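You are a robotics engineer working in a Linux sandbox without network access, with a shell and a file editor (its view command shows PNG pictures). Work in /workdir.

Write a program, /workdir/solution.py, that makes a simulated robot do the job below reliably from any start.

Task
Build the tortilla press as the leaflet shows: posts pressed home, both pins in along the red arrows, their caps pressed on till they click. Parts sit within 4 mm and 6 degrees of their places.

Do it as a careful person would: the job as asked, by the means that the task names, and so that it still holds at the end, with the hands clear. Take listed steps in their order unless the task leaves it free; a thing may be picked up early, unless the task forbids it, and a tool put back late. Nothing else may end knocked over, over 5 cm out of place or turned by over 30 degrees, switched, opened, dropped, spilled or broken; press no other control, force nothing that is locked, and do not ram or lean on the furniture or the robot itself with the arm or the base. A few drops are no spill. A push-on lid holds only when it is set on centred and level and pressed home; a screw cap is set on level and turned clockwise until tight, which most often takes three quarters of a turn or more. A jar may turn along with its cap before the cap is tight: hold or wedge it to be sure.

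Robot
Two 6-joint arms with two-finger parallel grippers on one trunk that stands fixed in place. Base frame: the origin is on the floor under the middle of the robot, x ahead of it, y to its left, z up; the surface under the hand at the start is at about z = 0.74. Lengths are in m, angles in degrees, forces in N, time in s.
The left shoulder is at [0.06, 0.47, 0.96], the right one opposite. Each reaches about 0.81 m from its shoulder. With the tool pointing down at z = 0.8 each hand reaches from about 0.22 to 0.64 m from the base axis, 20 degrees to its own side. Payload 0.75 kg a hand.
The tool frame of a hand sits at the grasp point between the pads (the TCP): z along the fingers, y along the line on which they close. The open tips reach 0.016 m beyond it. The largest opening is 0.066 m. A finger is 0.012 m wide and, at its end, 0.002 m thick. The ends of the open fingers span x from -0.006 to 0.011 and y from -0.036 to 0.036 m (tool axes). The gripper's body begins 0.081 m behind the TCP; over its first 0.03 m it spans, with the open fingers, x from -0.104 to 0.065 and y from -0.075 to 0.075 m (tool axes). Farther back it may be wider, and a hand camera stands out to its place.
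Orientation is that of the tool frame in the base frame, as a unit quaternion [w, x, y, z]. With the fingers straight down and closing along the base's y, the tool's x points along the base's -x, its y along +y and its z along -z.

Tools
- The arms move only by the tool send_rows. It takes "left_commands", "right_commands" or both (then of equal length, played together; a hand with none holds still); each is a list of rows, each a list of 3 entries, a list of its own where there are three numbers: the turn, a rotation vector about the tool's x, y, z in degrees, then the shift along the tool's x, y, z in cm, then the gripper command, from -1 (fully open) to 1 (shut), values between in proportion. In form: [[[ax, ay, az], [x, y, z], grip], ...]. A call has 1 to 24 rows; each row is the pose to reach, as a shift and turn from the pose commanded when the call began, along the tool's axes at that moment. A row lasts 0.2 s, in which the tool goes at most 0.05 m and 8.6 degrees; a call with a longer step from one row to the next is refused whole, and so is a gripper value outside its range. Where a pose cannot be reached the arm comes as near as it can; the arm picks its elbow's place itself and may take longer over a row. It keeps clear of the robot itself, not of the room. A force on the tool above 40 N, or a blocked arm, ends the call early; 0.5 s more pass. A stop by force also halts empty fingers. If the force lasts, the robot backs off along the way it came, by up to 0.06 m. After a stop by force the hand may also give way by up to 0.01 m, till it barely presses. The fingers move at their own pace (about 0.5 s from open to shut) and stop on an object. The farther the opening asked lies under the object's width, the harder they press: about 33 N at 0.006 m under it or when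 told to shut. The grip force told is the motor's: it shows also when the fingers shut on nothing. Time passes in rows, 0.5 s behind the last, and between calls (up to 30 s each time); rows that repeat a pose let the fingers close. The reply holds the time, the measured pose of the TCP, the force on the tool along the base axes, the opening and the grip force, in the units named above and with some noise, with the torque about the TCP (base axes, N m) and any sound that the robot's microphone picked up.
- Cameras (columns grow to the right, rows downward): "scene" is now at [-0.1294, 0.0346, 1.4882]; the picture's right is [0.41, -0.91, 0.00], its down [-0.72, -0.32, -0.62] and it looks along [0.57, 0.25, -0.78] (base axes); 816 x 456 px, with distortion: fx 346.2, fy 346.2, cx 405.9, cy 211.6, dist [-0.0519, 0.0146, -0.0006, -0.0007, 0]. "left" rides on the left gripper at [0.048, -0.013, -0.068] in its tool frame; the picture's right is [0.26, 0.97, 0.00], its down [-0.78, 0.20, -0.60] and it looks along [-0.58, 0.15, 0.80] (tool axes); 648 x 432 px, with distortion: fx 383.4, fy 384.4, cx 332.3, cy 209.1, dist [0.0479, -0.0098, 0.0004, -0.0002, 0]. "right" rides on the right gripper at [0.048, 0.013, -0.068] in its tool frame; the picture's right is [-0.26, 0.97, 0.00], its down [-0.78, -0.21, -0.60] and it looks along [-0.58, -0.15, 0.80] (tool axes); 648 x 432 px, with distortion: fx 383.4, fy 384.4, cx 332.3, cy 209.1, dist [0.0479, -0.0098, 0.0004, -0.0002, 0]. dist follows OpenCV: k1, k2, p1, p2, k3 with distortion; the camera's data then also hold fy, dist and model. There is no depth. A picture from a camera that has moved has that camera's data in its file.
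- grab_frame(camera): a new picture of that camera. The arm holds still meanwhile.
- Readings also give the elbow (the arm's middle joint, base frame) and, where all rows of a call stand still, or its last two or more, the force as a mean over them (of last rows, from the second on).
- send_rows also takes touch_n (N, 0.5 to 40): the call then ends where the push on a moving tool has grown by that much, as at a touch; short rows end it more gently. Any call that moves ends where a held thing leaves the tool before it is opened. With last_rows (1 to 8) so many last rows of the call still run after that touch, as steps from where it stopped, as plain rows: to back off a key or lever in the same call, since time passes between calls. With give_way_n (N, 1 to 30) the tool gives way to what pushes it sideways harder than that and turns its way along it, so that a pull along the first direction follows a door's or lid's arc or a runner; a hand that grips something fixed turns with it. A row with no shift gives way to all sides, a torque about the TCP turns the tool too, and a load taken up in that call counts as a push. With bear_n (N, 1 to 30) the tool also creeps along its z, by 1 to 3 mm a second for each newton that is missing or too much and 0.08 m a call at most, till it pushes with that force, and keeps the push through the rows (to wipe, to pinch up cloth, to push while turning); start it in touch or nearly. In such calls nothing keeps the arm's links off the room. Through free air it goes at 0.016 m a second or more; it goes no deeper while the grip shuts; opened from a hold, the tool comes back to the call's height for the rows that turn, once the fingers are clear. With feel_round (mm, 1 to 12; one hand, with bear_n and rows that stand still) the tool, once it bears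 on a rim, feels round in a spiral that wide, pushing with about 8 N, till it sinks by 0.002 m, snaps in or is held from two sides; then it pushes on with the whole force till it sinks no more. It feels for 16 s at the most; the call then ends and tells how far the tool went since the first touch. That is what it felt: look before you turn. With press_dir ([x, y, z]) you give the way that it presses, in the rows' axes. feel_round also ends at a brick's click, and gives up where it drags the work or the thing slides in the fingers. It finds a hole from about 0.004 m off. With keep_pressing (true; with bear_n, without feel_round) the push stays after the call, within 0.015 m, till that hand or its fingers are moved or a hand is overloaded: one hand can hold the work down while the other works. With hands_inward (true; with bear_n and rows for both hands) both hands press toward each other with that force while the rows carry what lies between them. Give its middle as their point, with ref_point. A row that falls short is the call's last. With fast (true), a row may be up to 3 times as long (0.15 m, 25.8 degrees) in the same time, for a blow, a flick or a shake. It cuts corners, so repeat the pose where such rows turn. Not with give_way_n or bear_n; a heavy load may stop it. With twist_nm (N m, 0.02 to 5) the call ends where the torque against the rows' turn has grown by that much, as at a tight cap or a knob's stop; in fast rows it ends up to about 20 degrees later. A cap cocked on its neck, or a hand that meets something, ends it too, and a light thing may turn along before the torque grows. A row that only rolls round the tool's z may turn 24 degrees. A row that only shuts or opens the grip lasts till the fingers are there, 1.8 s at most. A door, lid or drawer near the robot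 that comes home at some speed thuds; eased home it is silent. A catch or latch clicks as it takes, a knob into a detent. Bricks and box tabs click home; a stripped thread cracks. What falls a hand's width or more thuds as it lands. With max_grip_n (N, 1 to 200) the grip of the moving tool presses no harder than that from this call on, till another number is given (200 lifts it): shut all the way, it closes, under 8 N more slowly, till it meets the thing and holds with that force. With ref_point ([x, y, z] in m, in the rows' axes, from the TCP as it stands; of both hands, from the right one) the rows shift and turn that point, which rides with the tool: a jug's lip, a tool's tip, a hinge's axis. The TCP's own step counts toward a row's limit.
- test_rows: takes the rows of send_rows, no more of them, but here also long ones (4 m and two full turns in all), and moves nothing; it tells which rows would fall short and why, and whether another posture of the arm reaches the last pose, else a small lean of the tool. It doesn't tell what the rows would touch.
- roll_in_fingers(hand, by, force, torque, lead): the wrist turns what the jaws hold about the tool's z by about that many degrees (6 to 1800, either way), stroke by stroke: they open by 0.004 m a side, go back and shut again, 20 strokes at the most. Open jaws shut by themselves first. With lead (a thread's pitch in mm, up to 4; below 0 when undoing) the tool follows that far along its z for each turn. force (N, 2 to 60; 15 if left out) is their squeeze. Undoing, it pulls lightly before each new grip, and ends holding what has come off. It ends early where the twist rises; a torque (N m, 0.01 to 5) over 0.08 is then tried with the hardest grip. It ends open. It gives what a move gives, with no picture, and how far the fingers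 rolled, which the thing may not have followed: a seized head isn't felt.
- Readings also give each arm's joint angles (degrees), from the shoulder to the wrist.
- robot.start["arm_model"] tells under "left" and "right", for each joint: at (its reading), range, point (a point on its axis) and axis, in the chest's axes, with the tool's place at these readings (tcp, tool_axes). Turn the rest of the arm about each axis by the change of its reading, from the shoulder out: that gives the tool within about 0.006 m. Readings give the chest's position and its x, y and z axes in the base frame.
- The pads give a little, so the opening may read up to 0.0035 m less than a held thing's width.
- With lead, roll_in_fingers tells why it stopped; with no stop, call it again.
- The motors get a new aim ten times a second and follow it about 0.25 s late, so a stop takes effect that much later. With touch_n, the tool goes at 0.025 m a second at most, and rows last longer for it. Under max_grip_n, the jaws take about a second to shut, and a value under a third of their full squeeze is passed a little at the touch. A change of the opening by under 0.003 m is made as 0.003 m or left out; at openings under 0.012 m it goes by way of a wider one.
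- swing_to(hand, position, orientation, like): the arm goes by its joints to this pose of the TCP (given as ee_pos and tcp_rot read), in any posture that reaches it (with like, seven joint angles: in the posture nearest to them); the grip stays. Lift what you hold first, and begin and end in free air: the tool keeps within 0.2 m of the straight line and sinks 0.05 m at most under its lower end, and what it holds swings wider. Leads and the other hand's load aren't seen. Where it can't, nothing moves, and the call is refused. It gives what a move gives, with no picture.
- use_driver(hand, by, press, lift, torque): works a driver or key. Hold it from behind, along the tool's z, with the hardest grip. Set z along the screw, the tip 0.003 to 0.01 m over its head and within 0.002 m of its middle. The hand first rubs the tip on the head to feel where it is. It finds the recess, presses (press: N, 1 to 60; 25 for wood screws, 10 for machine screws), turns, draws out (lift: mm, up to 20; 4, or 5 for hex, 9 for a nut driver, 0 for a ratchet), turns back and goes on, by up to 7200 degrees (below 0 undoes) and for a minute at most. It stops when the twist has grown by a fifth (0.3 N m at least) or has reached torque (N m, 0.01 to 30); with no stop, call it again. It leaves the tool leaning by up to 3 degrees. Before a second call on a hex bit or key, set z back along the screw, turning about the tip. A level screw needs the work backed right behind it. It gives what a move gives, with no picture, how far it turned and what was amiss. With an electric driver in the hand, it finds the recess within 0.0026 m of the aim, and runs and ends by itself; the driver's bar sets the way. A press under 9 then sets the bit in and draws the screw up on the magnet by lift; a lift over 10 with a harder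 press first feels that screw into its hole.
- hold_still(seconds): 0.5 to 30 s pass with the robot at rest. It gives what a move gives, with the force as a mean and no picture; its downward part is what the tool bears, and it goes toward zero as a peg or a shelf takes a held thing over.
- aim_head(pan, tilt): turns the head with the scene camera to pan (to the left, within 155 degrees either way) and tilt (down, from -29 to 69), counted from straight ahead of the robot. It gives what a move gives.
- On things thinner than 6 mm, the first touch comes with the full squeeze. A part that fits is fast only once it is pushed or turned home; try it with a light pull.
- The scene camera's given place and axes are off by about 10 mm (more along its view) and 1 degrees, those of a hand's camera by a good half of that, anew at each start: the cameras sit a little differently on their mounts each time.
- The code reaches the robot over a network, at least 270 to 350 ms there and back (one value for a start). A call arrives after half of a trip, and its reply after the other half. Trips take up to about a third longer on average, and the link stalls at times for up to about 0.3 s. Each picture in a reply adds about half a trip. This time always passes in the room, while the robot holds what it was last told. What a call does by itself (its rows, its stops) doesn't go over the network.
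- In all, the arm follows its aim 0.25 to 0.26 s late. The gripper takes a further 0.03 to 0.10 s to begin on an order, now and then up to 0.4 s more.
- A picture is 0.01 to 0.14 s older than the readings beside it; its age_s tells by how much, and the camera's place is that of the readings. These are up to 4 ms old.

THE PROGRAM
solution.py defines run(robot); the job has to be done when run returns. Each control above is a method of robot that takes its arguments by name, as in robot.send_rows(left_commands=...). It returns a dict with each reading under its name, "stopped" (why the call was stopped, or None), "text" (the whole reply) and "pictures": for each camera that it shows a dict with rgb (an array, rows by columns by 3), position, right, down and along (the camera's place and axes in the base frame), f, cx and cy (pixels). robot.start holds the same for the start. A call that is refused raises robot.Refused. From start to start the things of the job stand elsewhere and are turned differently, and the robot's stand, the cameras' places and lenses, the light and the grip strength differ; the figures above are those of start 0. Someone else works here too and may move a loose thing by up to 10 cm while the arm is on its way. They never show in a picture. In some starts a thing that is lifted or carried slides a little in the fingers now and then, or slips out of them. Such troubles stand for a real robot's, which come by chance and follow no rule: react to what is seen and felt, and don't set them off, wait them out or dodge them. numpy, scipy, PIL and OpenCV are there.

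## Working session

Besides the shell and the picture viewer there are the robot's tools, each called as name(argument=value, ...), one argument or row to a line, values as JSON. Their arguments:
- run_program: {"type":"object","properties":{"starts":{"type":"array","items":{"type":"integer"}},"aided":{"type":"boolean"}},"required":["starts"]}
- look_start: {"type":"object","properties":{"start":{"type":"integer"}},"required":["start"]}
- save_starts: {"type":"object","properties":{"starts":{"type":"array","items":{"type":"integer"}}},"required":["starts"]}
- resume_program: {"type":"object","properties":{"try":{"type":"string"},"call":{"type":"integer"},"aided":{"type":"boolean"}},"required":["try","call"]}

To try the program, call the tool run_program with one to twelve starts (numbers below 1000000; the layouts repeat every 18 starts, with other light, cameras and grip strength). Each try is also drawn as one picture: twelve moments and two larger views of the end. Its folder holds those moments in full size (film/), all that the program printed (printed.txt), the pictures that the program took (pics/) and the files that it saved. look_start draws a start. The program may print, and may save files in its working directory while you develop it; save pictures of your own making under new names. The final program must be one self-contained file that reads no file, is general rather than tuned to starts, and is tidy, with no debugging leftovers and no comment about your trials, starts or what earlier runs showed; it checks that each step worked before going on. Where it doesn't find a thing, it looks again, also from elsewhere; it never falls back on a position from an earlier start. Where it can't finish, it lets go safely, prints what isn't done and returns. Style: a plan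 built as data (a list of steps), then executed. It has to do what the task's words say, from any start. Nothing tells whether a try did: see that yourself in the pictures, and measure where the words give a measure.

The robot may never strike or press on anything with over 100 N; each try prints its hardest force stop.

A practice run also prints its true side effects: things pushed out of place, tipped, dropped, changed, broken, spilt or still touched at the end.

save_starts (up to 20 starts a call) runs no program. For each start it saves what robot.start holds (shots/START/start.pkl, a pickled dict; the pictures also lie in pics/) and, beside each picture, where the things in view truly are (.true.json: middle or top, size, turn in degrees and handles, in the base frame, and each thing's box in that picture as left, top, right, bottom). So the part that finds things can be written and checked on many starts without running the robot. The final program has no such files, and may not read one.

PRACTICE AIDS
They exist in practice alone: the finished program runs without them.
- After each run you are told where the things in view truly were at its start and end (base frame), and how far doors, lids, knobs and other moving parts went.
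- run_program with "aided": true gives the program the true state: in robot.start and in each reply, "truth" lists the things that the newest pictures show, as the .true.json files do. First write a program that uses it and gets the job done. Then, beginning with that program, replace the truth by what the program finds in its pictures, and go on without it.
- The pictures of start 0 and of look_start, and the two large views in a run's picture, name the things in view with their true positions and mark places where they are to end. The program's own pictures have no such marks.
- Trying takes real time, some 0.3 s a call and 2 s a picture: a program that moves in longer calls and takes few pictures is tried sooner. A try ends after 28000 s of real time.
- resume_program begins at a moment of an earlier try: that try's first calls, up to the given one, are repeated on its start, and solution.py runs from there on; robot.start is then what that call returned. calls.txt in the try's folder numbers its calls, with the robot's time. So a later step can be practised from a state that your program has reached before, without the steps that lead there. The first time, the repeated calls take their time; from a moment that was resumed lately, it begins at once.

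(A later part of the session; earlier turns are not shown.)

```bash
cd /workdir; cat src/e_find.py src/f_world.py; cat src/g_rig.py
```

```text
from d_see import *

# ---------------------------------------------------------------- finding things by their colour

BLUE, UNKNOWN = 6, 7
PITCH = 0.003
MAP_X, MAP_Y = np.meshgrid(np.arange(0.12, 1.1, PITCH), np.arange(-0.85, 0.85, PITCH), indexing='ij')
# Brightness and hues of oak, pine, walnut, red, steel or paper, black and the table, and their spreads.
LOOKS = np.array([[-0.2, 0.93, 0.025], [0.05, 0.78, 0.04], [-0.5, 0.68, -0.07], [-0.2, 1.1, -0.37], [0.3, 0.34, 0],
                  [-0.8, 0.3, 0], [0, 0.03, 0]], np.float32)
LOOKS_SPREAD = np.array([[0.5, 0.17, 0.04], [0.5, 0.15, 0.04], [0.45, 0.2, 0.04], [0.5, 0.3, 0.12], [0.4, 0.11, 0.04],
                         [0.35, 0.14, 0.04], [0.5, 0.11, 0.04]], np.float32)
GLARE = np.float32([0.7, 0.33, 0])


def materials(picture):
    """For each pixel, how likely it shows each material; the two light woods count as one."""
    if picture.colours is None:
        d = np.min([np.sum(((picture.map(0.5)[:, :, None] - LOOKS - share * (GLARE - LOOKS)) / LOOKS_SPREAD) ** 2, -1) + 4 * share
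                    for share in (0, 0.35)], 0)
        p = np.exp(-0.5 * (d - d.min(-1, keepdims=True)))
        picture.colours = p = p / p.sum(-1, keepdims=True)
        p[..., OAK] = p[..., PINE] = p[..., OAK] + p[..., PINE]
    return picture.colours


def from_above(picture, view, image, height):
    """An image of the picture's size as a map of the level plane at that height; zero where it is not seen."""
    points = move(view, np.stack([MAP_X, MAP_Y, np.full_like(MAP_X, height)], -1).astype(np.float32))
    uv = picture.project(points).astype(np.float32)
    ahead = norm(points[..., :2], axis=-1) < 1.55 * points[..., 2]
    return cv2.remap(image.astype(np.float32), uv[..., 0], uv[..., 1], cv2.INTER_LINEAR) * ahead


def stencil(polygons, radius):
    """Convex outlines, in m round the middle, drawn at the map's pitch."""
    half = int(radius / PITCH) + 7
    fine = np.zeros((6 * half + 3,) * 2, np.uint8)
    for points in polygons:
        cv2.fillConvexPoly(fine, cv2.convexHull(np.rint(3 * (points[:, 1::-1] / PITCH + half) + 1).astype(np.int32)), 1)
    return cv2.resize(fine.astype(np.float32), (2 * half + 1,) * 2, interpolation=cv2.INTER_AREA)


def matched(image, kernel):
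    return cv2.filter2D(image, -1, kernel, borderType=cv2.BORDER_CONSTANT)


def table_top(picture, view):
    """The least and greatest x and y of the table's top, as far as it shows."""
    blue = cv2.erode((from_above(picture, view, materials(picture)[..., BLUE], TABLE) > 0.7).astype(np.uint8), np.ones((5, 5)))
    _, labels, stats, _ = cv2.connectedComponentsWithStats(blue)
    top = np.isin(labels, 1 + np.flatnonzero(stats[1:, cv2.CC_STAT_AREA] > 0.25 * stats[1:, cv2.CC_STAT_AREA].max()))
    x, y = MAP_X[top.sum(1) > 0.2 / PITCH, 0], MAP_Y[0, top.sum(0) > 0.15 / PITCH]
    return np.array([[x.min() + 0.01, y.min()], [x.max(), y.max()]])


def leaflet_foot(picture, view, table):
    """The pose of the line on which the leaflet stands, or None."""
    light, warmth, _ = np.moveaxis(picture.map(0.5), -1, 0)
    paper = from_above(picture, view, (light > -0.15) & (warmth > 0.18) & (warmth < 0.66), TABLE)
    paper = (2 * paper - 1) * (MAP_X < table[1, 0]) * (MAP_Y > table[0, 1]) * (MAP_Y < table[1, 1])
    found = []
    for yaw in range(-30, 31, 3):
        sheet = stencil([move(Rz(yaw), ring(0, 0.1, -0.21, 0.21, 0))], 0.26)
        round_it = stencil([move(Rz(yaw), ring(-0.03, 0.03, -0.24, 0.24, 0))], 0.26)
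        weights = np.where(sheet > 0, sheet * (0.25 + round_it), -round_it)
        score = matched(paper, weights / abs(weights).sum())
        i = score.argmax()
        found.append((score.flat[i], yaw, MAP_X.flat[i], MAP_Y.flat[i]))
    score, yaw, x, y = max(found)
    return shift(x, y, TABLE) @ Rz(yaw) if score > 0.25 else None


def lying(kind, turned):
    """A part turned so, on a surface at the origin."""
    points = move(turned, SHAPES[kind].points)
    return pose(None, -np.r_[(points.min(0) + points.max(0))[:2] / 2, points[:, 2].min()]) @ turned


POST_RESTS = [Ry(-90), Rx(90), Rx(180), Rx(0)]
RESTS = {kind: [lying(kind, turned) for turned in ways] for kind, ways in {
    'base': [Rx(0)], 'plate': [Rx(0)], 'rest': [Rx(0)], 'lever': [Rx(0), Ry(90)], 'short post': POST_RESTS,
    'tall post': POST_RESTS, 'pin': [Ry(3.7)], 'cap': [Rx(0), Ry(-90), Ry(90)]}.items()}


def coloured_solids(kind, rest):
    """Corners and material of the solids that a part shows; the rest is known by what lies on it."""
    bodies = [(kind, rest)] + [(other, rest @ T) for other, T in ON_REST.values() if kind == 'rest']
    return [(move(T, corners), stuff) for k, T in bodies for corners, stuff in zip(SHAPES[k].corners, SHAPES[k].stuffs)]


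def sightings(picture, view, explained, allowed, kind, rest, height):
    """Places where a part, lying so at that height, would account for colours that nothing known does.

    Gives pairs of a score, up to 1, and the part's pose."""
    colours, radius, solids = materials(picture), SHAPES[kind].radius, coloured_solids(kind, rest)
    expected = np.take_along_axis(colours, np.minimum(explained, BLUE)[..., None].astype(int), -1)[..., 0]
    crop = np.ix_(allowed.any(1), allowed.any(0))
    x, y, maps = MAP_X[crop], MAP_Y[crop], {}
    for stuff in dict.fromkeys(stuff for _, stuff in solids):
        level = 0.6 * next(corners[:, 2].max() for corners, s in solids if s == stuff)
        own = colours[..., stuff]
        gain = np.where(explained == BLUE, own - 0.25 * (1 - own) - 0.75 * expected, own - expected) * (explained != UNKNOWN)
        maps[stuff] = (from_above(picture, view, gain, height + level) * allowed)[crop]
    yaws = np.arange(0, 360, 5 if radius > 0.08 else 10 if radius > 0.02 else 30)
    scores = np.zeros((len(yaws),) + x.shape, np.float32)
    for score, yaw in zip(scores, yaws):
        covered = 0
        for stuff in list(maps)[::-1]:
            inside = stencil([move(Rz(yaw), corners) for corners, s in solids if s == stuff], radius)
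            fringe = cv2.dilate(inside, np.ones((9, 9))) - cv2.dilate(inside, np.ones((3, 3)))
            score += matched(maps[stuff], inside * (1 - covered)) - 0.4 * matched(np.maximum(maps[stuff], 0), fringe)
            covered = np.maximum(covered, inside)
        score /= covered.sum()
    found, best = [], scores.max(0)
    least = max(0.15, 0.6 * best.max())
    for _ in range(3):
        distance = np.hypot(x - x.flat[best.argmax()], y - y.flat[best.argmax()])
        near = np.flatnonzero(distance < 0.006 + 0.25 * radius)
        local = scores.reshape(len(yaws), -1)[:, near]
        top, where = local.max(1), near[local.argmax(1)]
        peaks = np.flatnonzero((top >= np.roll(top, 1)) & (top >= np.roll(top, -1)) & (top > max(least, top.max() - 0.2)))
        found += [(float(top[i]), shift(x.flat[where[i]], y.flat[where[i]], height) @ Rz(yaws[i]) @ rest)
                  for i in (peaks[np.argsort(-top[peaks])][:4] if kind != 'cap' or not len(peaks) else range(len(yaws)))]
        best = np.where(distance < 0.012 + 0.5 * radius, -1, best)
        if best.max() < least:
            break
    return found
from e_find import *

# ---------------------------------------------------------------- what is where

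FLEX = spread(0.8, 0.2)
EDGE_NOISE = spread(0.15, 0.15)


class World:
    """A Kalman filter over the arms' joint errors, the cameras' mounts and the poses of the things.

    Everything is a frame on a parent: the room (None), a hand, the head or another thing."""

    def __init__(self):
        self.slots, self.local, self.parent, self.kind = {}, {}, {}, {}
        self.cov = np.zeros((0, 0))
        self.q, self.offsets, self.head = {}, {}, np.eye(4)
        for side in SIDES:
            self._slot(side + ' joints', np.diag(np.radians([1.2, 0.8, 0.8, 2.5, 2.5, 2.5]) ** 2))
            self.offsets[side] = np.zeros(6)
            self.put(side, np.eye(4), FLEX)

    def _slot(self, name, cov):
        if name not in self.slots:
            self.slots[name] = slice(len(self.cov), len(self.cov) + 6)
            self.cov = np.pad(self.cov, (0, 6))
        i = self.slots[name]
        self.cov[i], self.cov[:, i] = 0, 0
        self.cov[i, i] = cov

    def put(self, name, T, cov, parent=None, kind=None):
        self._slot(name, cov)
        self.local[name], self.parent[name] = T, parent
        if kind:
            self.kind[name] = kind

    def forget(self, name):
        self.kind.pop(name, None)

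    def riders(self, name):
        return [other for other in self.kind if self.parent[other] == name]

    def reframe(self, name, S):
        """Describes a symmetric thing by another of its equivalent frames."""
        F = np.eye(len(self.cov))
        F[self.slots[name], self.slots[name]] = adjoint(inv(S))
        self.cov, self.local[name] = F @ self.cov @ F.T, self.local[name] @ S

    def shape(self, name):
        return SHAPES[self.kind[name]]

    def read(self, side, q):
        """Takes an arm's joint readings; what was known of its flex fades as it moves."""
        i, keep = self.slots[side], np.exp(-norm(q - self.q.get(side, q)) / 60)
        self.cov[i] *= keep
        self.cov[:, i] *= keep
        self.cov[i, i] += (1 - keep ** 2) * FLEX
        self.local[side], self.q[side] = twist(keep * twist_of(self.local[side])), q

    def frame(self, name):
        """A frame's pose in the room, and how it depends on the filter's state."""
        J = np.zeros((6, len(self.cov)))
        if name is None or name == 'head':
            return self.head if name else np.eye(4), J
        if name in SIDES:
            q = self.q[name] + self.offsets[name]
            T, J[:, self.slots[name + ' joints']] = tool_at(name, q), jacobian(name, q)
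        else:
            T, J = self.frame(self.parent[name])
        J = adjoint(inv(self.local[name])) @ J
        J[:, self.slots[name]] += np.eye(6)
        return T @ self.local[name], J

    def at(self, name, seen_from=None):
        return inv(self.frame(seen_from)[0]) @ self.frame(name)[0]

    def relative(self, name, seen_from):
        (A, Ja), (B, Jb) = self.frame(seen_from), self.frame(name)
        T = inv(A) @ B
        return T, Jb - adjoint(inv(T)) @ Ja

    def doubt(self, name, seen_from=None):
        J = self.relative(name, seen_from)[1]
        return J @ self.cov @ J.T

    def attach(self, name, parent):
        T, J = self.relative(name, parent)
        F = np.eye(len(self.cov))
        F[self.slots[name]] = J
        self.cov = F @ self.cov @ F.T
        self.local[name], self.parent[name] = T, parent

    def loosen(self, name, cov):
        self.cov[self.slots[name], self.slots[name]] += cov

    def learn(self, name, seen_from, T, info, pull=np.zeros(6), noise=np.zeros((6, 6))):
        """Takes in that a frame lies at T from another, with the given information matrix."""
        expected, J = self.relative(name, seen_from)
        soften = inv(np.eye(6) + info @ noise)
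        pull, info = soften @ (info @ twist_of(inv(expected) @ T) + pull), soften @ info
        gain = self.cov @ J.T @ inv(np.eye(6) + info @ J @ self.cov @ J.T)
        step = gain @ pull
        self.cov -= gain @ info @ J @ self.cov
        self.cov = (self.cov + self.cov.T) / 2
        for side in SIDES:
            self.offsets[side] = self.offsets[side] + np.degrees(step[self.slots[side + ' joints']])
        for key in self.local:
            self.local[key] = self.local[key] @ twist(step[self.slots[key]])

    def held(self, side):
        return next(iter(self.riders(side)), None)

    def joints(self, side):
        return self.q[side] + self.offsets[side]


def level(T, mm, degrees, up_mm=0.0, tilt=0.0, pivot=(0, 0, 0)):
    """Covariance, in its own axes, of a thing at T that may have slid and turned on a level surface."""
    A = adjoint(pose(T[:3, :3].T, pivot))
    return A @ spread(np.array([mm, mm, up_mm]), np.array([tilt, tilt, degrees])) @ A.T
from f_world import *

# ---------------------------------------------------------------- driving the robot

SAG = np.array([0, 3.0, 1.0, 6.5, 3.5, 0])
STICK, STICK_UNDER_LOAD = np.array([[0.15, 0, 0, 0.14, 0.18, 0.28], [0, 2.3, 1.2, 0, 0, 0]])
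STIFFNESS = np.radians([140, 210, 260, 75, 110, 13])
RELUCTANCE = np.array([0.05, 0.12, 0.15, 0.04, 0.04, 0.01])
SWEEP = np.radians([0.55, 0.55, 0.4, 0.15, 0.2, 0.1])
RAISE = np.array([0, -14, 0, 0, 0, 0])
PARKED = np.array([0.0, -40, 122, 0, 98, 0])


class Trouble(Exception):
    """A step did not go as planned."""


class NoWay(Trouble):
    """The arm can't make a move; nothing has moved."""


def lag(side, q, way, force=np.zeros(3)):
    """By how many degrees each joint comes to rest beyond its aim, moving that way with a force on the tool."""
    J, R = jacobian(side, q), tool_at(side, q)[:3, :3]
    lever = -R[2] @ (J[:3] + np.cross(J[3:].T, (-0.015, 0, -0.1)).T)
    return SAG * lever - way * (STICK + STICK_UNDER_LOAD * abs(lever)) + force @ R @ J[:3] / STIFFNESS


def pinned(side, q, T, degrees):
    """Rounded joint readings, made to agree with the tool's pose as it is told."""
    J = jacobian(side, q)
    miss = twist_of(inv(tool_at(side, q)) @ T)
    doubt = np.radians(0.04) ** 2
    return q + np.degrees(doubt * J.T @ np.linalg.solve(doubt * J @ J.T + spread(0.05, degrees), miss))


class Arm:
    def __init__(self):
        self.aim, self.mount = None, None
        self.grip, self.opening, self.width, self.weight = -1.0, WIDEST, 0.0, 0.0
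        self.drift = np.zeros((3, 6))


class Rig:
    """The robot's controls, in terms of where things truly are."""

    def __init__(self, robot):
        self.robot, self.world, self.rng = robot, World(), np.random.default_rng(0)
        self.arms = {side: Arm() for side in SIDES}
        self.fixtures, self.heard = [(np.eye(4), TRUNK)], ''
        self.note(robot.start)
        for side in SIDES:
            self.lose_aim(side)

    def note(self, reply):
        for side, arm in self.arms.items():
            if side + '_ee_pos' in reply:
                q = np.delete(reply[side + '_joint angles'], 2)
                T = pose(Rotation.from_quat(np.roll(reply[side + '_tcp_rot'], -1)).as_matrix(), reply[side + '_ee_pos'])
                self.world.read(side, pinned(side, q, T, 0.06))
                arm.opening = reply[side + '_opening']
        self.heard += str(reply.get('heard') or '')
        return reply

    def call(self, control, **arguments):
        try:
            reply = self.note(getattr(self.robot, control)(**arguments))
        except self.robot.Refused as refusal:
            raise NoWay(f'the robot refused a move: {refusal}')
        return reply

    def check_hands(self):
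        for side, arm in self.arms.items():
            name = self.world.held(side)
            if name and arm.opening < arm.width - 0.005:
                self.world.attach(name, None)
                self.world.forget(name)
                arm.weight = 0.0
                raise Trouble(f'the {name} slipped out of the {side} hand')

    def lose_aim(self, side):
        q = self.world.q[side]
        self.arms[side].aim = self.aim_for(side, q, np.zeros(6))

    def aim_for(self, side, q, way, force=np.zeros(3)):
        arm = self.arms[side]
        return q - lag(side, q, way, force - arm.weight * Z) - arm.drift[way.astype(int), range(6)]

    def reading_for(self, side, T, near):
        """The joint readings at which the tool truly is at T."""
        world = self.world
        q = joints_near(side, T @ inv(world.local[side]), near + world.offsets[side]) - world.offsets[side]
        if not np.isfinite(q).all():
            raise Trouble('a pose is out of reach')
        return q

    # -- plain moves

    def play(self, aims, **options):
        """Sends the arms through lists of joint aims, all of one length, as rows."""
        aims = {side: np.vstack([self.arms[side].aim, path]) for side, path in aims.items()}
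        poses = [tool_at(side, path) for side, path in aims.items()]
        steps = np.max([np.maximum(d / 0.04, a / 7) for d, a in (gap(T[:-1], T[1:]) for T in poses)], 0)
        times = np.concatenate([i + np.arange(1, n + 1) / n for i, n in enumerate(np.floor(steps).astype(int) + 1)])
        for first in range(0, len(times), 24):
            rows, ends = {}, {}
            for side, path in aims.items():
                arm = self.arms[side]
                q = np.array([np.interp(times[first:first + 24], range(len(path)), joint) for joint in path.T]).T
                rows[side + '_commands'] = [[np.degrees(v[3:]).tolist(), (100 * v[:3]).tolist(), arm.grip]
                                            for v in twist_of(inv(tool_at(side, arm.aim)) @ tool_at(side, q))]
                ends[side] = q[-1]
            reply = self.call('send_rows', **rows, **options)
            for side in aims:
                self.arms[side].aim = ends[side]
            if reply['stopped']:
                for side in aims:
                    self.lose_aim(side)
                break
        self.check_hands()
        return reply

    def swing(self, side, q):
        aim = self.aim_for(side, q, np.zeros(6))
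        T = tool_at(side, aim)
        reply = self.call('swing_to', hand=side, position=T[:3, 3].tolist(), like=np.insert(aim, 2, 0).tolist(),
                          orientation=np.roll(Rotation.from_matrix(T[:3, :3]).as_quat(), 1).tolist())
        self.arms[side].aim = aim
        if reply['stopped']:
            self.lose_aim(side)
        self.check_hands()
        if reply['stopped']:
            raise Trouble(f'the arm was stopped: {reply["stopped"]}')

    def set_grip(self, side, opening, **options):
        arm = self.arms[side]
        arm.grip = float(np.clip(1 - 2 * opening / WIDEST, -1, 1))
        return self.play({side: [arm.aim] * 3}, **options)

    def follow(self, side, path, free=True, force=np.zeros(3), **options):
        """Moves through joint readings, leading each joint by its friction, and eases off at the end."""
        arm, start = self.arms[side], self.world.q[side]
        steps = np.diff(np.vstack([start, path]), axis=0)
        ways = np.sign(steps) * (abs(steps).sum(0) > 0.06)
        aims = [self.aim_for(side, q, way, force) for q, way in zip(path, ways)]
        reply = self.play({side: aims + aims[-1:] * 2 + [self.aim_for(side, path[-1], np.zeros(6), force)]}, **options)
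        if free and reply['stopped']:
            raise Trouble(f'the arm was stopped: {reply["stopped"]}')
        if free:
            way, miss = ways[-1].astype(int), np.clip(self.world.q[side] - path[-1], -0.7, 0.7)
            arm.drift += 0.1 * miss * abs(way)
            arm.drift[way, range(6)] += 0.15 * miss * abs(way)
        return reply

    def line(self, side, T, speed=0.06, via=(), **options):
        """Moves the tool straight to T, or by way of other poses."""
        stops, q, path = [self.world.at(side), *via, T], self.world.q[side], []
        for A, B in zip(stops, stops[1:]):
            distance, degrees = gap(A, B)
            for P in between(A, B, int(max(distance / (0.2 * speed), degrees / 5)) + 1):
                q = self.reading_for(side, P, q)
                path.append(q)
        return self.follow(side, np.array(path), **options)

    def settle(self, side, T, point=np.zeros(3), loose=np.zeros(3), within=0.0006, tries=5, **options):
        """Nudges the joints until a point that rides with the tool is where it would be with the tool at T.

        An error along the loose direction counts for little."""
        at_point = adjoint(pose(None, -point))
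        weights = np.diag([1, 1, 1, 0.04, 0.04, 0.04])
        along = loose @ T[:3, :3]
        weights[:3, :3] -= 0.75 * np.outer(along, along)
        for attempt in range(tries + 1):
            miss = weights @ at_point @ twist_of(inv(self.world.at(side)) @ T)
            if norm(miss) < within or attempt == tries:
                return norm(miss)
            J = weights @ at_point @ jacobian(side, self.world.joints(side))
            step = np.degrees(np.linalg.solve(J.T @ J + np.diag(RELUCTANCE ** 2), J.T @ miss))
            self.follow(side, (self.world.q[side] + step * (abs(step) > 0.06))[None], **options)

    def push(self, loads):
        """Leans on things: each hand aims at a pose and, beyond it, as far as it takes to meet a force."""
        aims = {}
        for side, (T, force) in loads.items():
            aim = self.aim_for(side, self.reading_for(side, T, self.world.q[side]), np.zeros(6), force)
            aims[side] = np.vstack([np.linspace(self.arms[side].aim, aim, 5)[1:], [aim] * 2])
        return self.play(aims)

    def relax(self, *sides):
        """Takes the load off hands where they stand."""
        self.push({side: (self.world.at(side), self.arms[side].weight * Z) for side in sides})

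    # -- keeping clear

    def bodies(self, ignore=()):
        """All that is known to stand in the room, as pairs of a pose and a shape."""
        world = self.world
        bodies = [(world.at(name), world.shape(name)) for name in world.kind
                  if name not in ignore and world.parent[name] not in set(ignore) & set(SIDES)]
        for side, arm in self.arms.items():
            if side not in ignore:
                bodies += arm_bodies(side, world.joints(side), arm.opening)
        return bodies + self.fixtures

    def moving(self, side, q):
        """The arm and what it holds, at true joint angles."""
        bodies = arm_bodies(side, q, self.arms[side].opening)
        held = self.world.held(side)
        return bodies + ([(bodies[0][0] @ self.world.local[held], self.world.shape(held))] if held else [])

    def route(self, side, goal, detour):
        """Waypoints, in true joint angles, from where the arm is to the goal."""
        start, obstacles, held = self.world.joints(side), self.bodies([side]), self.world.held(side)
        ends = clearance(self.moving(side, np.array([start, goal])), obstacles)
        if ends[1] < 0.004:
            raise NoWay('there is no room for the arm where it should go')
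        heavy = held and self.world.kind[held] == 'plate'

        def clear(a, b):
            q = np.linspace(a, b, int(norm((b - a) * SWEEP) / 0.012) + 3)
            tool = tool_at(side, q)
            need = np.min([end - 0.002 + 0.15 * norm((q - e) * SWEEP, axis=1) for end, e in zip(ends, (start, goal))], 0)
            if tool[:, 2, 3].min() < min(tool[0, 2, 3], tool[-1, 2, 3]) - 0.03:
                return False
            if heavy and angle((tool @ self.world.local[held])[:, :3, 2], Z).max() > 35:
                return False
            return all((clearance(self.moving(side, q[part]), obstacles) > np.minimum(need[part], 0.025)).all()
                       for part in (slice(1, None, 5), slice(None)))

        if not detour and clear(start, goal):
            return [goal]
        for attempt in range(400):
            share = self.rng.uniform(0.2, 0.8)
            noise = self.rng.standard_normal((2, 6)) * (1, 1, 1, 2, 2, 2) * min(1 + attempt / 6, 30)
            ways = [start + share * (goal - start)] if attempt % 2 == 0 else [start, goal]
            lift = RAISE * self.rng.uniform(0.3, min(0.6 + attempt / 15, 2))
            ways = [np.clip(q + n + lift, LOWEST + 5, HIGHEST - 5) for q, n in zip(ways, noise)]
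            stops = [start] + ways + [goal]
            if min(abs(q[4]) for q in ways) < 25:
                continue
            if (clearance(self.moving(side, np.array(ways)), obstacles) > 0.025).all() and all(map(clear, stops, stops[1:])):
                return stops[1:]
        raise NoWay('there is no clear way for the arm')

    def go(self, side, goal):
        for refusals in range(4):
            way = self.route(side, goal, refusals > 0)
            try:
                for q in way:
                    self.swing(side, q - self.world.offsets[side])
                return
            except NoWay:
                continue
        raise NoWay('the robot finds no way for the arm')

    def park(self, *sides):
        """Takes empty hands out of the way."""
        for side in sides or SIDES:
            if not self.world.held(side) and abs(self.world.joints(side) - PARKED).max() > 8:
                self.go(side, PARKED)
```

```bash
cd /workdir; cat src/h_look.py
```

```text
from g_rig import *

# ---------------------------------------------------------------- looking

KIT = {'base': 'base', 'plate': 'plate', 'lever': 'lever', 'rest': 'rest',
       **{name: kind for name, (kind, _) in ON_REST.items()},
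       **{f'{kind} {i}': kind for kind in ('tall post', 'short post') for i in (1, 2)}}
LEAFLET = Shape().loft([ring(x, 0.2, -0.215, 0.215, z) for x, z in ((-0.012, 0), (0.115, 0.275))], STEEL, 0.03).done()
PAD = np.array([0.0047, 0, 0.009])


def in_fingers(T, mm, degrees):
    """Covariance, in its own axes, of a thing at T in the tool's frame that may have slid between the pads."""
    A = adjoint(inv(T) @ pose(None, PAD))
    return A @ spread(mm * np.array([1, 0.15, 1]), degrees * np.array([0.2, 1, 0.2])) @ A.T


class Looker(Rig):
    """Keeps track of where things are."""

    def __init__(self, robot):
        super().__init__(robot)
        self.tables, self.table = {}, None
        for side, arm in self.arms.items():
            picture = Picture(robot.start['pictures'][side])
            self.tables[side], arm.mount = picture.table, inv(tool_at(side, self.world.q[side])) @ picture.told
        self.start_afresh()

    def start_afresh(self):
        """Forgets all but where the hand cameras sit, which the fingertips in their first pictures tell."""
        readings, self.world = self.world.q, World()
        world = self.world
        world.q = readings
        world.put('scene camera', np.eye(4), spread(np.array([7, 7, 12]), 0.8), 'head')
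        for side, arm in self.arms.items():
            camera = side + ' camera'
            world.put(camera, arm.mount, spread(np.array([4, 4, 6]), 0.4), side)
            fit = locate(Picture(self.robot.start['pictures'][side]), finger_shape(self.robot.start[side + '_opening']),
                         inv(arm.mount), world.doubt(side, camera), (), self.rng)
            if fit.share > 0.5:
                world.learn(side, camera, fit.T, fit.info, fit.pull, spread(0.1, 0.1))

    def snap(self, camera):
        picture = Picture(self.call('grab_frame', camera=camera)['pictures'][camera], self.tables.get(camera))
        self.tables[camera], picture.camera = picture.table, camera + ' camera'
        if camera == 'scene':
            self.world.head = picture.told
        else:
            self.world.read(camera, pinned(camera, self.world.q[camera], picture.told @ inv(self.arms[camera].mount), 0.03))
            self.mask_fingers(picture, camera)
        return picture

    def mask_fingers(self, picture, side):
        for corners in hand(self.arms[side].opening).corners[:6]:
            picture.paint(picture.hidden, move(self.world.at(side, side + ' camera'), corners), 1)
        return picture

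    def in_view(self, camera, but):
        """All that could stand in a camera's way, in its frame."""
        view, own = inv(self.world.at(camera)), camera.split()[0]
        bodies = self.bodies([*but, own])
        held = self.world.held(own)
        if held and held not in but:
            bodies.append((self.world.at(held), self.world.shape(held)))
        return [(view @ T, shape) for T, shape in bodies]

    def screens(self, camera, but):
        return [solid for T, shape in self.in_view(camera, [but]) for solid in solids_at(shape.solids, T)]

    def may_have_moved(self, name):
        """How far a thing may have got since it was last seen, short of being taken away."""
        world = self.world
        if world.parent[name] in SIDES:
            return in_fingers(world.local[name], 6, 12)
        return level(world.at(name), 6, 4, 1, 1, world.shape(name).middle)

    def spot(self, picture, name):
        """Looks for a thing about where it should be: True if it is there, False if not, None if out of view."""
        world, camera, shape = self.world, picture.camera, self.world.shape(name)
        T, cov, screens = world.at(name, camera), world.doubt(name, camera) + spread(0.4, 0.3), self.screens(camera, name)
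        fit = picture.fits[name] = locate(picture, shape, T, cov, screens, self.rng)
        if fit.seen < 14:
            return None
        if (fit.share < 0.8 or fit.surprise > 15) and name not in self.fast():
            moved = self.may_have_moved(name)
            other = locate(picture, shape, T, cov + moved, screens, self.rng)
            if other.merit > fit.merit + 3 and other.share > 0.62 and other.seen > 24 and other.surprise < 40:
                fit = picture.fits[name] = other
                world.loosen(name, moved)
        if fit.share < 0.55 or fit.surprise > 40:
            return False
        world.learn(name, camera, fit.T, fit.info, fit.pull, EDGE_NOISE)
        return True

    def fast(self):
        """The posts that stand in their sockets."""
        return [name for name in self.world.riders('base') if 'post' in name]

    def look(self, camera, *names):
        picture = self.snap(camera)
        return {name: self.spot(picture, name) for name in names}

    # -- finding

    def explained(self, picture, but):
        """The material that each pixel should show, going by all that is known."""
        canvas = np.full(picture.hidden.shape, BLUE, np.uint8)
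        for T, shape in sorted(self.in_view(picture.camera, but), key=lambda body: -norm(move(body[0], body[1].middle))):
            for corners, stuff in zip(shape.corners, shape.stuffs):
                picture.paint(canvas, move(T, corners), stuff if shape in SHAPES.values() else UNKNOWN, 2)
            for corners in shape.marks:
                picture.paint(canvas, move(T, corners), UNKNOWN, 1)
        return np.where(picture.hidden > 0, UNKNOWN, canvas)

    def surfaces(self, thorough):
        """Where a part may lie, as pairs of a height and a mask on the map."""
        (x0, y0), (x1, y1) = self.table
        surfaces = [(TABLE, (MAP_X > x0 - 0.08) & (MAP_X < x1) & (MAP_Y > y0) & (MAP_Y < y1))]
        for name, top in (('base', DECK), ('plate', 0.02), ('rest', 0.004)):
            if thorough and name in self.world.kind:
                T, size = self.world.at(name), self.world.shape(name).corners[0].max(0)
                on = move(inv(T), np.stack([MAP_X, MAP_Y, 0 * MAP_X], -1))
                surfaces.append((T[2, 3] + top, (abs(on[..., :2]) < size[:2] + 0.03).all(-1)))
        return [surface for surface in surfaces if surface[1].any()]

    def find(self, picture, name, thorough=False):
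        """Searches a whole picture for a part, lying the usual way on the table or, if thorough, in any way."""
        world, camera, kind = self.world, picture.camera, KIT[name]
        shape, view, riders = SHAPES[kind], inv(world.at(camera)), world.riders(name)
        before = world.at(name) if name in world.slots else None
        explained, doubt = self.explained(picture, [name, *riders]), np.sqrt(np.diag(world.doubt(camera)))
        small = thorough and shape.radius < 0.1 or kind == 'lever'
        seen = [sighting for height, allowed in self.surfaces(thorough and small) for rest in RESTS[kind][:None if thorough else 1]
                for sighting in sightings(picture, view, explained, allowed, kind, rest, height)]
        if thorough and 'rest' in world.kind:
            seen += [(0.7, world.at('rest') @ T) for other, T in ON_REST.values() if other == kind
                     and all(gap(world.at(n), world.at('rest') @ T)[0] > 0.01 for n in world.kind if n != name)]
        fixed = [solid for T, body in self.in_view(camera, [name, *riders]) for solid in solids_at(body.solids, T)]
        best, best_merit = None, -np.inf
        for score, T in sorted(seen, key=lambda sighting: -sighting[0])[:24]:
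            cov = level(T, 5, 5 if shape.radius > 0.02 else 12, 1 + 1000 * doubt[2], 0.5 + np.degrees(doubt[3]) + 3 * thorough, shape.middle)
            screens = fixed + [solid for rider in riders for solid in solids_at(world.shape(rider).solids, view @ T @ world.local[rider])]
            fit = locate(picture, shape, view @ T, cov, screens, self.rng)
            merit = fit.merit + score * min(fit.seen, 150) * 0.6
            if before is not None and shape.radius > 0.1:
                merit -= gap(before, T)[1] / 10
            if fit.share > 0.6 and fit.seen > min(330 * shape.radius, 24) and merit > best_merit:
                best, best_merit = (fit, T, cov), merit
        if best:
            fit, T, cov = best
            world.put(name, T, level(T, 30, 20, 0.5 + 1.5 * thorough, 0.2 + 3 * thorough, shape.middle), None, kind)
            world.learn(name, camera, fit.T, fit.info + inv(4 * cov), fit.pull, EDGE_NOISE)
            picture.fits[name] = fit
        return bool(best)

    def map_room(self, picture):
        view = inv(self.world.at('scene camera'))
        self.table = (_, y0), (x1, y1) = table_top(picture, view)
        foot = leaflet_foot(picture, view, self.table)
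        y0, y1 = min(y0, -0.62), max(y1, 0.555)
        walls = [(0, x1, y1 + 0.01, y1 + 0.2), (0, x1, y0 - 0.2, y0), (x1, x1 + 0.2, y0, y1)]
        self.fixtures = [(np.eye(4), TRUNK)] + [(foot, LEAFLET)] * (foot is not None)
        self.fixtures += [(np.eye(4), Shape().loft([ring(*wall, z) for z in (TABLE, 1.4)], BLACK, 0.2).done()) for wall in walls]

    def find_kit(self, picture):
        """Searches the scene picture for all parts that aren't known yet."""
        for name in KIT:
            if name in self.world.kind:
                continue
            if name in ON_REST:
                if 'rest' in self.world.kind:
                    self.world.put(name, ON_REST[name][1], spread(np.array([2, 0.5, 0.4]), 0.5), 'rest', KIT[name])
            else:
                self.find(picture, name)

    def take_stock(self):
        """Checks in a scene picture that the loose things are where they were, and searches for those that aren't."""
        world = self.world
        self.park()
        picture = self.snap('scene')
        for name in KIT:
            if name not in world.kind or world.parent[name] in (None, 'rest') and self.spot(picture, name) is False:
                if name in ON_REST or not self.find(picture, name):
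                    self.find(picture, name, True)

    def seek(self, name):
        """Searches for a part with the hand cameras, all over the table."""
        world, (x0, _) = self.world, self.table[0]
        points = [np.array([x, y, TABLE]) for x in (x0 + 0.03, x0 + 0.28, x0 + 0.45) for y in (-0.1, 0.1, -0.36, 0.36)]
        last = world.at(name)[:3, 3] if name in world.slots else np.array([0.1, 0, TABLE])
        for point in sorted(points, key=lambda point: norm(point - last)):
            side = 'left' if point[1] > 0 else 'right'
            self.park(OTHER[side])
            q = self.viewpoints(side, point, (0.3, 0.36), 140)
            if len(q) and not world.held(side):
                self.set_grip(side, WIDEST)
                self.go(side, q[0])
                picture = self.snap(side)
                if name not in ON_REST and self.find(picture, name) or self.find(picture, name, True):
                    return
        raise Trouble(f'the {KIT[name]} is nowhere to be seen')

    # -- where to look from

    def viewpoints(self, side, point, distances, lowest=105, keep_off=()):
        """Postures in which the hand's camera looks at a point, the easier ones first."""
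        world, rng, n = self.world, self.rng, 2000
        eye = pose(None, point) @ Rz(rng.uniform(-180, 180, n)) @ Ry(rng.uniform(lowest, 180, n)) @ Rz(rng.uniform(-180, 180, n))
        T = eye @ shift(z=-rng.choice(distances, n)) @ Rx(rng.uniform(-12, 3, n)) @ inv(world.local[side + ' camera'])
        q = np.vstack([joints_for(side, T, flip) for flip in (1, -1)])
        read = q - world.offsets[side]
        q = q[((read > LOWEST + 4) & (read < HIGHEST - 4)).all(1) & (abs(q[:, 4]) > 12)]
        q = q[np.argsort(norm((q - world.joints(side)) * SWEEP, axis=1) + rng.uniform(0, 0.5, len(q)))[:300]]
        return q[clearance(self.moving(side, q), self.bodies([side]) + list(keep_off)) > 0.032] if len(q) else q

    def take_view(self, side, point, groups, distances=(0.15, 0.2, 0.26), keep_off=()):
        """Brings the hand's camera to where it tells most about how groups of things lie near a point."""
        world, camera = self.world, side + ' camera'
        postures = self.viewpoints(side, point, distances, keep_off=keep_off)[:36]
        lens = self.mask_fingers(Picture(self.robot.start['pictures'][side]), side)
        screens = {name: solids_at(self.screens(camera, name), world.at(camera)) for group in groups for name in group}

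        def doubt(q):
            view, total = inv(tool_at(side, q) @ world.local[camera]), 0
            for group in groups:
                info = inv(spread(4, 3))
                for name in group:
                    T = world.at(name)
                    edges = Edges(lens, world.shape(name), view @ T, solids_at(screens[name], view), pitch=6)
                    J = np.einsum('nk,nkj->nj', edges.normal, edges.jacobian)[lens.index(edges.uv)[1]]
                    J = J @ adjoint(inv(T) @ pose(None, point))
                    info = info + 0.6 * J.T @ J * (len(J) > 8)
                cov = inv(info)
                total += np.trace(cov[:3, :3]) + 0.04 ** 2 * np.trace(cov[3:, 3:])
            return np.sqrt(total) + 0.0003 * norm((q - world.joints(side)) * SWEEP)

        for q in sorted(postures, key=doubt)[:3]:
            try:
                self.go(side, q)
                return True
            except NoWay:
                continue
        return False

    # -- the first look

    def survey(self):
        """Finds the kit and learns from it how the cameras sit and how far off the arms' readings are."""
        self.park()
        self.call('aim_head', pan=0, tilt=53)
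        self.start_afresh()
        world, first = self.world, self.snap('scene')
        self.map_room(first)
        self.find_kit(first)
        if 'base' not in world.kind:
            raise Trouble('the base is not in view')
        big = [name for name in world.kind if name not in ON_REST]
        before = {name: world.at(name, 'scene camera') for name in big}
        for side in SIDES:
            for offset in ((-0.13, 0, 0.03), (0.1, 0, 0.03), (-0.08, -SIDES[side] * 0.2, 0)):
                if self.take_view(side, world.at('base')[:3, 3] + offset, [['base']], (0.25, 0.3)):
                    if self.look(side, *big)['base'] is False:
                        raise Trouble('the base is not where it was')
            self.park(side)
        last = self.snap('scene')
        for name, T in before.items():
            a, b = (locate(picture, SHAPES[KIT[name]], T, level(world.at(name), 2, 2, 0.1, 0.1), self.screens('scene camera', name), self.rng)
                    for picture in (first, last))
            if b.share < a.share - 0.25 or gap(a.T, b.T)[0] > 0.003:
                raise Trouble(f'the {KIT[name]} was moved while the cameras were being lined up on it')
        self.map_room(last)
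        for name in KIT:
            if name not in world.kind:
                self.seek(name)
                self.find_kit(last)
```

```bash
cd /workdir; cat src/i_plan.py
```

```text
from h_look import *
from typing import NamedTuple

# ---------------------------------------------------------------- choosing grasps and postures

TIP = 0.0158
ROUND_PARTS = ('pin', 'cap')
WEIGHT = {'plate': 5.0, 'lever': 1.0, 'pin': 0.65}


class Place(NamedTuple):
    """Where a part belongs on the base: it goes in along a way, for a stroke, led by a point of its own."""
    kind: str
    goal: np.ndarray
    way: np.ndarray
    stroke: float
    lead: tuple


class Grasps(NamedTuple):
    """Tool poses in a part's frame, with the width between the pads and a cost for each."""
    poses: np.ndarray
    widths: np.ndarray
    costs: np.ndarray

    def only(self, index):
        return Grasps(*(field[np.atleast_1d(index)] for field in self))


def pinches(point, closing, angles, depth, width, cost=0.0):
    """Grasps about a point, closing along an axis of the part, with the fingertips that far past the point."""
    angles, rolls = grid(angles, [0, 180])
    across = {'x': Rz(-90), 'y': Rz(0), 'z': Rx(90)}[closing]
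    poses = pose(None, point) @ across @ Ry(angles) @ Rz(rolls) @ shift(-PAD[0], 0, depth - TIP)
    return Grasps(poses, np.full(len(poses), width), np.full(len(poses), cost))


def joined(*sets):
    return Grasps(*map(np.concatenate, zip(*sets)))


def post_grasps(kind, width):
    top, around = POST_HEIGHT[kind], np.arange(0, 360, 15)
    return joined(pinches((0, 0, top - 0.018), 'y', around, 0.006, width),
                  pinches((0, 0, top - 0.028), 'y', around, 0.006, width, 0.2),
                  pinches((0, 0, 0.008), 'y', np.r_[0:121:15, 240:360:15], 0.006, width, 0.2),
                  pinches((0, 0, top - 0.029), 'x', around, 0.007, 0.02, 0.3))


GRASPS = {
    'short post': post_grasps('short post', 0.036),
    'tall post': post_grasps('tall post', 0.032),
    'plate': pinches((0, 0.006, 0.0305), 'x', np.arange(130, 231, 10), 0.007, 0.036),
    'lever': joined(*[pinches((0, y, 0.011), closing, np.r_[-45:46:15, 135:226:15] + turned, 0.007, width, cost)
                      for y, cost in ((0.117, 0), (0.085, 0.6), (0.149, 0.6))
                      for closing, width, turned in (('x', 0.036, 0), ('z', 0.022, 90))]),
    'pin': joined(pinches((-0.0065, 0, 0), 'y', np.arange(90, 181, 15), 0.005, 2 * KNOB),
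                  pinches((0.046, 0, 0), 'y', np.arange(135, 226, 15), 0.005, 0.0098)),
    'cap': pinches((0.011, 0, 0), 'y', np.arange(135, 271, 15), 0.006, 2 * KNOB),
}
SPINS = Rx(np.arange(0, 360, 15))
SAME = {'pin': SPINS, 'cap': SPINS, 'plate': Rx([0]), 'lever': np.array([Rx(0), shift(z=0.022) @ Ry(180)]),
        'short post': Rz([0, 180]), 'tall post': Rz([0, 180])}
OPEN_BY, LET_GO_BY = 0.016, 0.010


def nearest_goal(place, T):
    """Of the poses in which a part is in its place, the one nearest to T (in the base's frame)."""
    if place.kind in ROUND_PARTS:
        M = inv(place.goal) @ T
        return place.goal @ Rx(np.degrees(np.arctan2(M[2, 1] - M[1, 2], M[1, 1] + M[2, 2])))
    return min(place.goal @ SAME[place.kind], key=lambda goal: gap(goal, T)[1])


def slant(grasps, place):
    """What it costs to push a pin or a cap with the fingers askew to it; a pin can only be pushed in by its head."""
    if place.kind not in ROUND_PARTS:
        return 0.0
    by_shaft = (move(grasps.poses, PAD)[:, 0] > 0.005) & (place.kind == 'pin')
    return np.where(by_shaft, np.inf, 1.2 * (1 - grasps.poses[:, :3, 2] @ place.way))


def strain(q):
    """How awkward postures are: near a joint's end, stretched out, or with the wrist straight."""
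    margin = np.minimum(q - LOWEST, HIGHEST - q)
    cost = 2 * np.sum(np.clip(1 - margin / 16, 0, None) ** 2, -1)
    cost += (np.clip(60 - q[..., 2], 0, None) / 25) ** 2 + (np.clip(28 - abs(q[..., 4]), 0, None) / 14) ** 2
    return np.where((margin > 0.5).all(-1), cost, np.inf)


def pick_stops(T):
    """The tool's way to a grasp at T: hovering, close by, there and lifted."""
    return np.stack([shift(z=0.03) @ T @ shift(z=-0.035), T @ shift(z=-0.022), T, shift(z=0.04) @ T])


def place_stops(T, way, stroke):
    """The tool's way to set a part in with the tool at T: hovering, entering, home and drawn back."""
    entering = pose(None, -(stroke + 0.003) * way) @ T
    return np.stack([pose(None, 0.025 * Z - 0.015 * way) @ entering, entering, T, T @ shift(z=-0.03)])


class Choice(NamedTuple):
    """For each of some grasps: the cost, the first posture, and which of the part's equivalent frames it is meant for."""
    costs: np.ndarray
    postures: np.ndarray
    frames: np.ndarray


class Planner(Looker):
    """Works out how a part gets from where it is into a hand that can set it in its place."""

    def rough(self, side, stops):
        """Cost of paths of tool poses by the arm's postures alone, and those postures, for both bends of the wrist."""
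        q = np.stack([joints_for(side, stops, flip) for flip in (1, -1)], 1)
        cost = strain(q - self.world.offsets[side]).max(0) + 0.25 * norm((q[0] - PARKED) * SWEEP, axis=-1)
        return np.where(np.isfinite(cost) & (abs(np.diff(q, axis=0)).max((0, -1), initial=0) < 45), cost, np.inf), q

    def rate(self, side, stops, openings, obstacles, extra=0.0, most=400):
        """Cost of paths of tool poses, all things considered, and the posture at the start of each."""
        costs, q = self.rough(side, stops)
        openings = np.broadcast_to(np.round(openings, 3), stops.shape[:2])
        low = (hand(0.03).skin @ stops[..., 2, :3, None] + stops[..., 2, 3, None, None]).min((0, 2, 3)) < TABLE - 0.003
        costs = np.where(low, np.inf, costs + extra)
        flips, paths = np.unravel_index(np.argsort(costs, None)[:min(most, np.isfinite(costs).sum())], costs.shape)
        crowding = np.zeros(len(paths))
        for k in reversed(range(len(stops))):
            for opening in np.unique(openings[k, paths]):
                some = np.flatnonzero((openings[k, paths] == opening) & np.isfinite(crowding))
                if len(some):
                    bodies = arm_bodies(side, q[k, flips[some], paths[some]], opening)
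                    above = clearance(bodies, [])
                    room = clearance(bodies, obstacles, False) - 0.008 * (k == 0 and len(stops) > 1)
                    crowded = np.where((room < 0.001) | (above < 0.001), np.inf, 1.5 * np.clip(1 - room / 0.012, 0, None) ** 2)
                    crowding[some] = np.maximum(crowding[some], crowded)
        total = np.full(costs.shape, np.inf)
        total[flips, paths] = costs[flips, paths] + crowding
        return total.min(0), q[0, total.argmin(0), range(total.shape[1])]

    def choose(self, side, frames, grasps, stops, openings, obstacles, extra=0.0):
        """Rates each grasp on each of a part's equivalent frames and keeps the best frame for each."""
        count = len(grasps.poses)
        paths = stops((frames[:, None] @ grasps.poses).reshape(-1, 4, 4))
        costs, q = self.rate(side, paths, np.tile(grasps.widths + np.array(openings)[:, None], len(frames)), obstacles,
                             np.tile(grasps.costs + extra, len(frames)))
        best = costs.reshape(-1, count).argmin(0)
        return Choice(costs[best * count + range(count)], q[best * count + range(count)], best)

    def around(self, name):
        """The obstacles to plan with: the arms make way, and the part itself is meant to be touched."""
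        return self.bodies([name, *SIDES])

    def picks(self, side, name, grasps, T=None):
        T, kind = self.world.at(name) if T is None else T, KIT[name]
        frames = T @ (SPINS if kind in ROUND_PARTS else Rx([0]))
        if kind in ROUND_PARTS:
            frames = frames @ Rx(-np.degrees(np.arctan2(T[2, 1], T[2, 2])))
        tilt = angle((T @ grasps.poses)[:, :3, 2], -Z) * (kind in ('plate', 'lever'))
        choice = self.choose(side, frames, grasps, pick_stops, [OPEN_BY] * 3 + [0], self.around(name), (tilt / 50) ** 2)
        return choice._replace(frames=frames[choice.frames])

    def placings(self, side, name, grasps, place):
        base = self.world.at('base')
        way, frames = base[:3, :3] @ place.way, base @ place.goal @ SAME[place.kind]
        if place.kind in ROUND_PARTS:
            frames = pose(None, -0.004 * way) @ frames
        choice = self.choose(side, frames, grasps, lambda T: place_stops(T, way, place.stroke),
                             [0, 0, LET_GO_BY, LET_GO_BY], self.around(name), slant(grasps, place))
        return choice._replace(frames=SAME[place.kind][choice.frames])

    def holding(self, side):
        """The grasp that a hand has now, in each of the part's equivalent frames."""
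        name = self.world.held(side)
        poses = inv(self.world.local[name] @ (Rx([0]) if KIT[name] in ROUND_PARTS else SAME[KIT[name]]))
        return Grasps(poses, np.full(len(poses), self.arms[side].opening), np.zeros(len(poses)))

    def on_table(self, points, margin):
        return ((points[..., :2] > self.table[0] + margin) & (points[..., :2] < self.table[1] - margin)).all(-1)

    def free_spots(self, name, keep_off=()):
        """Poses in which a part could be set down on the table, well clear of all else."""
        kind = KIT[name]
        shape = SHAPES[kind]
        x, y, yaw = grid(np.arange(0.27, 0.62, 0.04), np.arange(-0.48, 0.49, 0.04), np.arange(0, 360, 30))
        spots = shift(x, y, TABLE) @ Rz(yaw) @ RESTS[kind][1 if kind == 'cap' else 0]
        spots = spots[self.on_table(move(spots, shape.points), 0.025).all(1)]
        spots = spots[self.rng.permutation(len(spots))[:900]]
        return spots[clearance([(spots, shape)], self.around(name) + list(keep_off), False) > 0.028]

    def by_table(self, name, starts, ends, keep_off=()):
        """The cheapest way of setting a part down for another grasp: cost, giver, its grasp, the spot and the posture."""
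        spots, grasps, kind = self.free_spots(name, keep_off), GRASPS[KIT[name]], KIT[name]
        if not len(spots):
            return (np.inf,)
        rest = RESTS[kind][1 if kind == 'cap' else 0]

        def cheapest(side, grasps, costs):
            """For each spot, roughly the least cost over the grasps that keep off the table."""
            above = clearance([(shift(z=TABLE) @ rest @ grasps.poses, hand(0.04))], []) > 0.001
            index = np.flatnonzero(above & np.isfinite(costs))
            index = index[np.argsort(costs[index])[:24]]
            T = (spots[:, None] @ grasps.poses[index]).reshape(1, -1, 4, 4)
            return (self.rough(side, T)[0].min(0).reshape(len(spots), -1) + costs[index]).min(1, initial=np.inf)

        giving = np.array([cheapest(side, *start) for side, start in starts.items()])
        total = giving.min(0) + np.min([cheapest(side, grasps, costs) for side, costs in ends.items()], 0)
        best = (np.inf,)
        for i in np.argsort(total + 0.3 * self.rng.random(len(spots)))[:8]:
            if total[i] < best[0] - 0.3:
                giver = list(starts)[giving[:, i].argmin()]
                held, costs = starts[giver]
                down = self.setting_down(giver, name, held, spots[i], costs)
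                up = min((self.picks(side, name, grasps, spots[i]).costs + after).min() for side, after in ends.items())
                k = down.costs.argmin()
                if down.costs[k] + up < best[0]:
                    best = (down.costs[k] + up, giver, k, spots[i], down.postures[k])
        return best

    def setting_down(self, side, name, grasps, spot, extra=0.0):
        return self.choose(side, spot[None], grasps, lambda T: place_stops(T, -Z, 0.005), [0, 0, LET_GO_BY, LET_GO_BY],
                           self.around(name), extra)

    def by_air(self, name, giver, held, costs, after):
        """The cheapest way of passing a part to the other hand: cost, the giver's grasp and posture, the taker's."""
        kind, taker, rng, count = KIT[name], OTHER[giver], self.rng, 250
        grasps, obstacles = GRASPS[kind], self.around(name)
        wanted = np.flatnonzero(np.isfinite(after))
        wanted = wanted[np.argsort(after[wanted])[:24]]
        spin, wanted = grid(np.arange(0, 360, 30) if kind in ROUND_PARTS else [0], wanted)
        taking = Rx(spin) @ grasps.poses[wanted]
        where = shift(rng.uniform(0.33, 0.45, count), rng.uniform(-0.12, 0.12, count), rng.uniform(0.87, 0.94, count))
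        tools = where @ Rz(SIDES[giver] * rng.uniform(20, 130, count)) @ Ry(rng.uniform(80, 180, count)) @ Rz(rng.uniform(0, 360, count))
        giving, giver_q = self.rate(giver, np.stack([tools, tools @ shift(z=-0.05)]), 0.05, obstacles, most=2 * count)
        usable, best, rated = np.flatnonzero(np.isfinite(giving)), (np.inf,), 0
        for g in np.argsort(costs)[:40]:
            if not costs[g] < best[0] or not len(wanted) or not len(usable) or rated > 7:
                break
            own, room = hand(held.widths[g] + LET_GO_BY), np.zeros(len(taking))
            for width in np.unique(grasps.widths[wanted]):
                some = grasps.widths[wanted] == width
                room[some] = np.min([clearance([(taking[some] @ shift(z=-back), hand(width + OPEN_BY))],
                                               [(held.poses[g] @ shift(z=-away), own)], False)
                                     for back, away in ((0, 0), (0.012, 0), (0.03, 0), (0, 0.015))], 0)
            fits = np.flatnonzero(room > 0.0025)
            parts = tools[usable] @ inv(held.poses[g])
            T = (parts[:, None] @ taking[fits]).reshape(-1, 4, 4)
            extra = (giving[usable, None] + after[wanted[fits]] + 2 * np.clip(1 - room[fits] / 0.02, 0, None) ** 2).ravel()
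            if not len(T):
                continue
            rated += 1
            total, q = self.rate(taker, np.stack([T @ shift(z=-0.06), T]), 0.05, obstacles, extra + costs[g], 40)
            for i in np.argsort(total)[:min(12, np.isfinite(total).sum())]:
                a, t = usable[i // len(fits)], fits[i % len(fits)]
                arms = clearance(arm_bodies(taker, q[i][None], 0.05), arm_bodies(giver, giver_q[a], 0.05), False)[0]
                carried = clearance([(parts[[i // len(fits)]], SHAPES[kind])], obstacles)[0]
                if arms > 0.02 and carried > 0.025:
                    if total[i] < best[0]:
                        best = (total[i], g, giver_q[a], Rx(spin[t]), grasps.only(wanted[t]), q[i])
                    break
        return best
```

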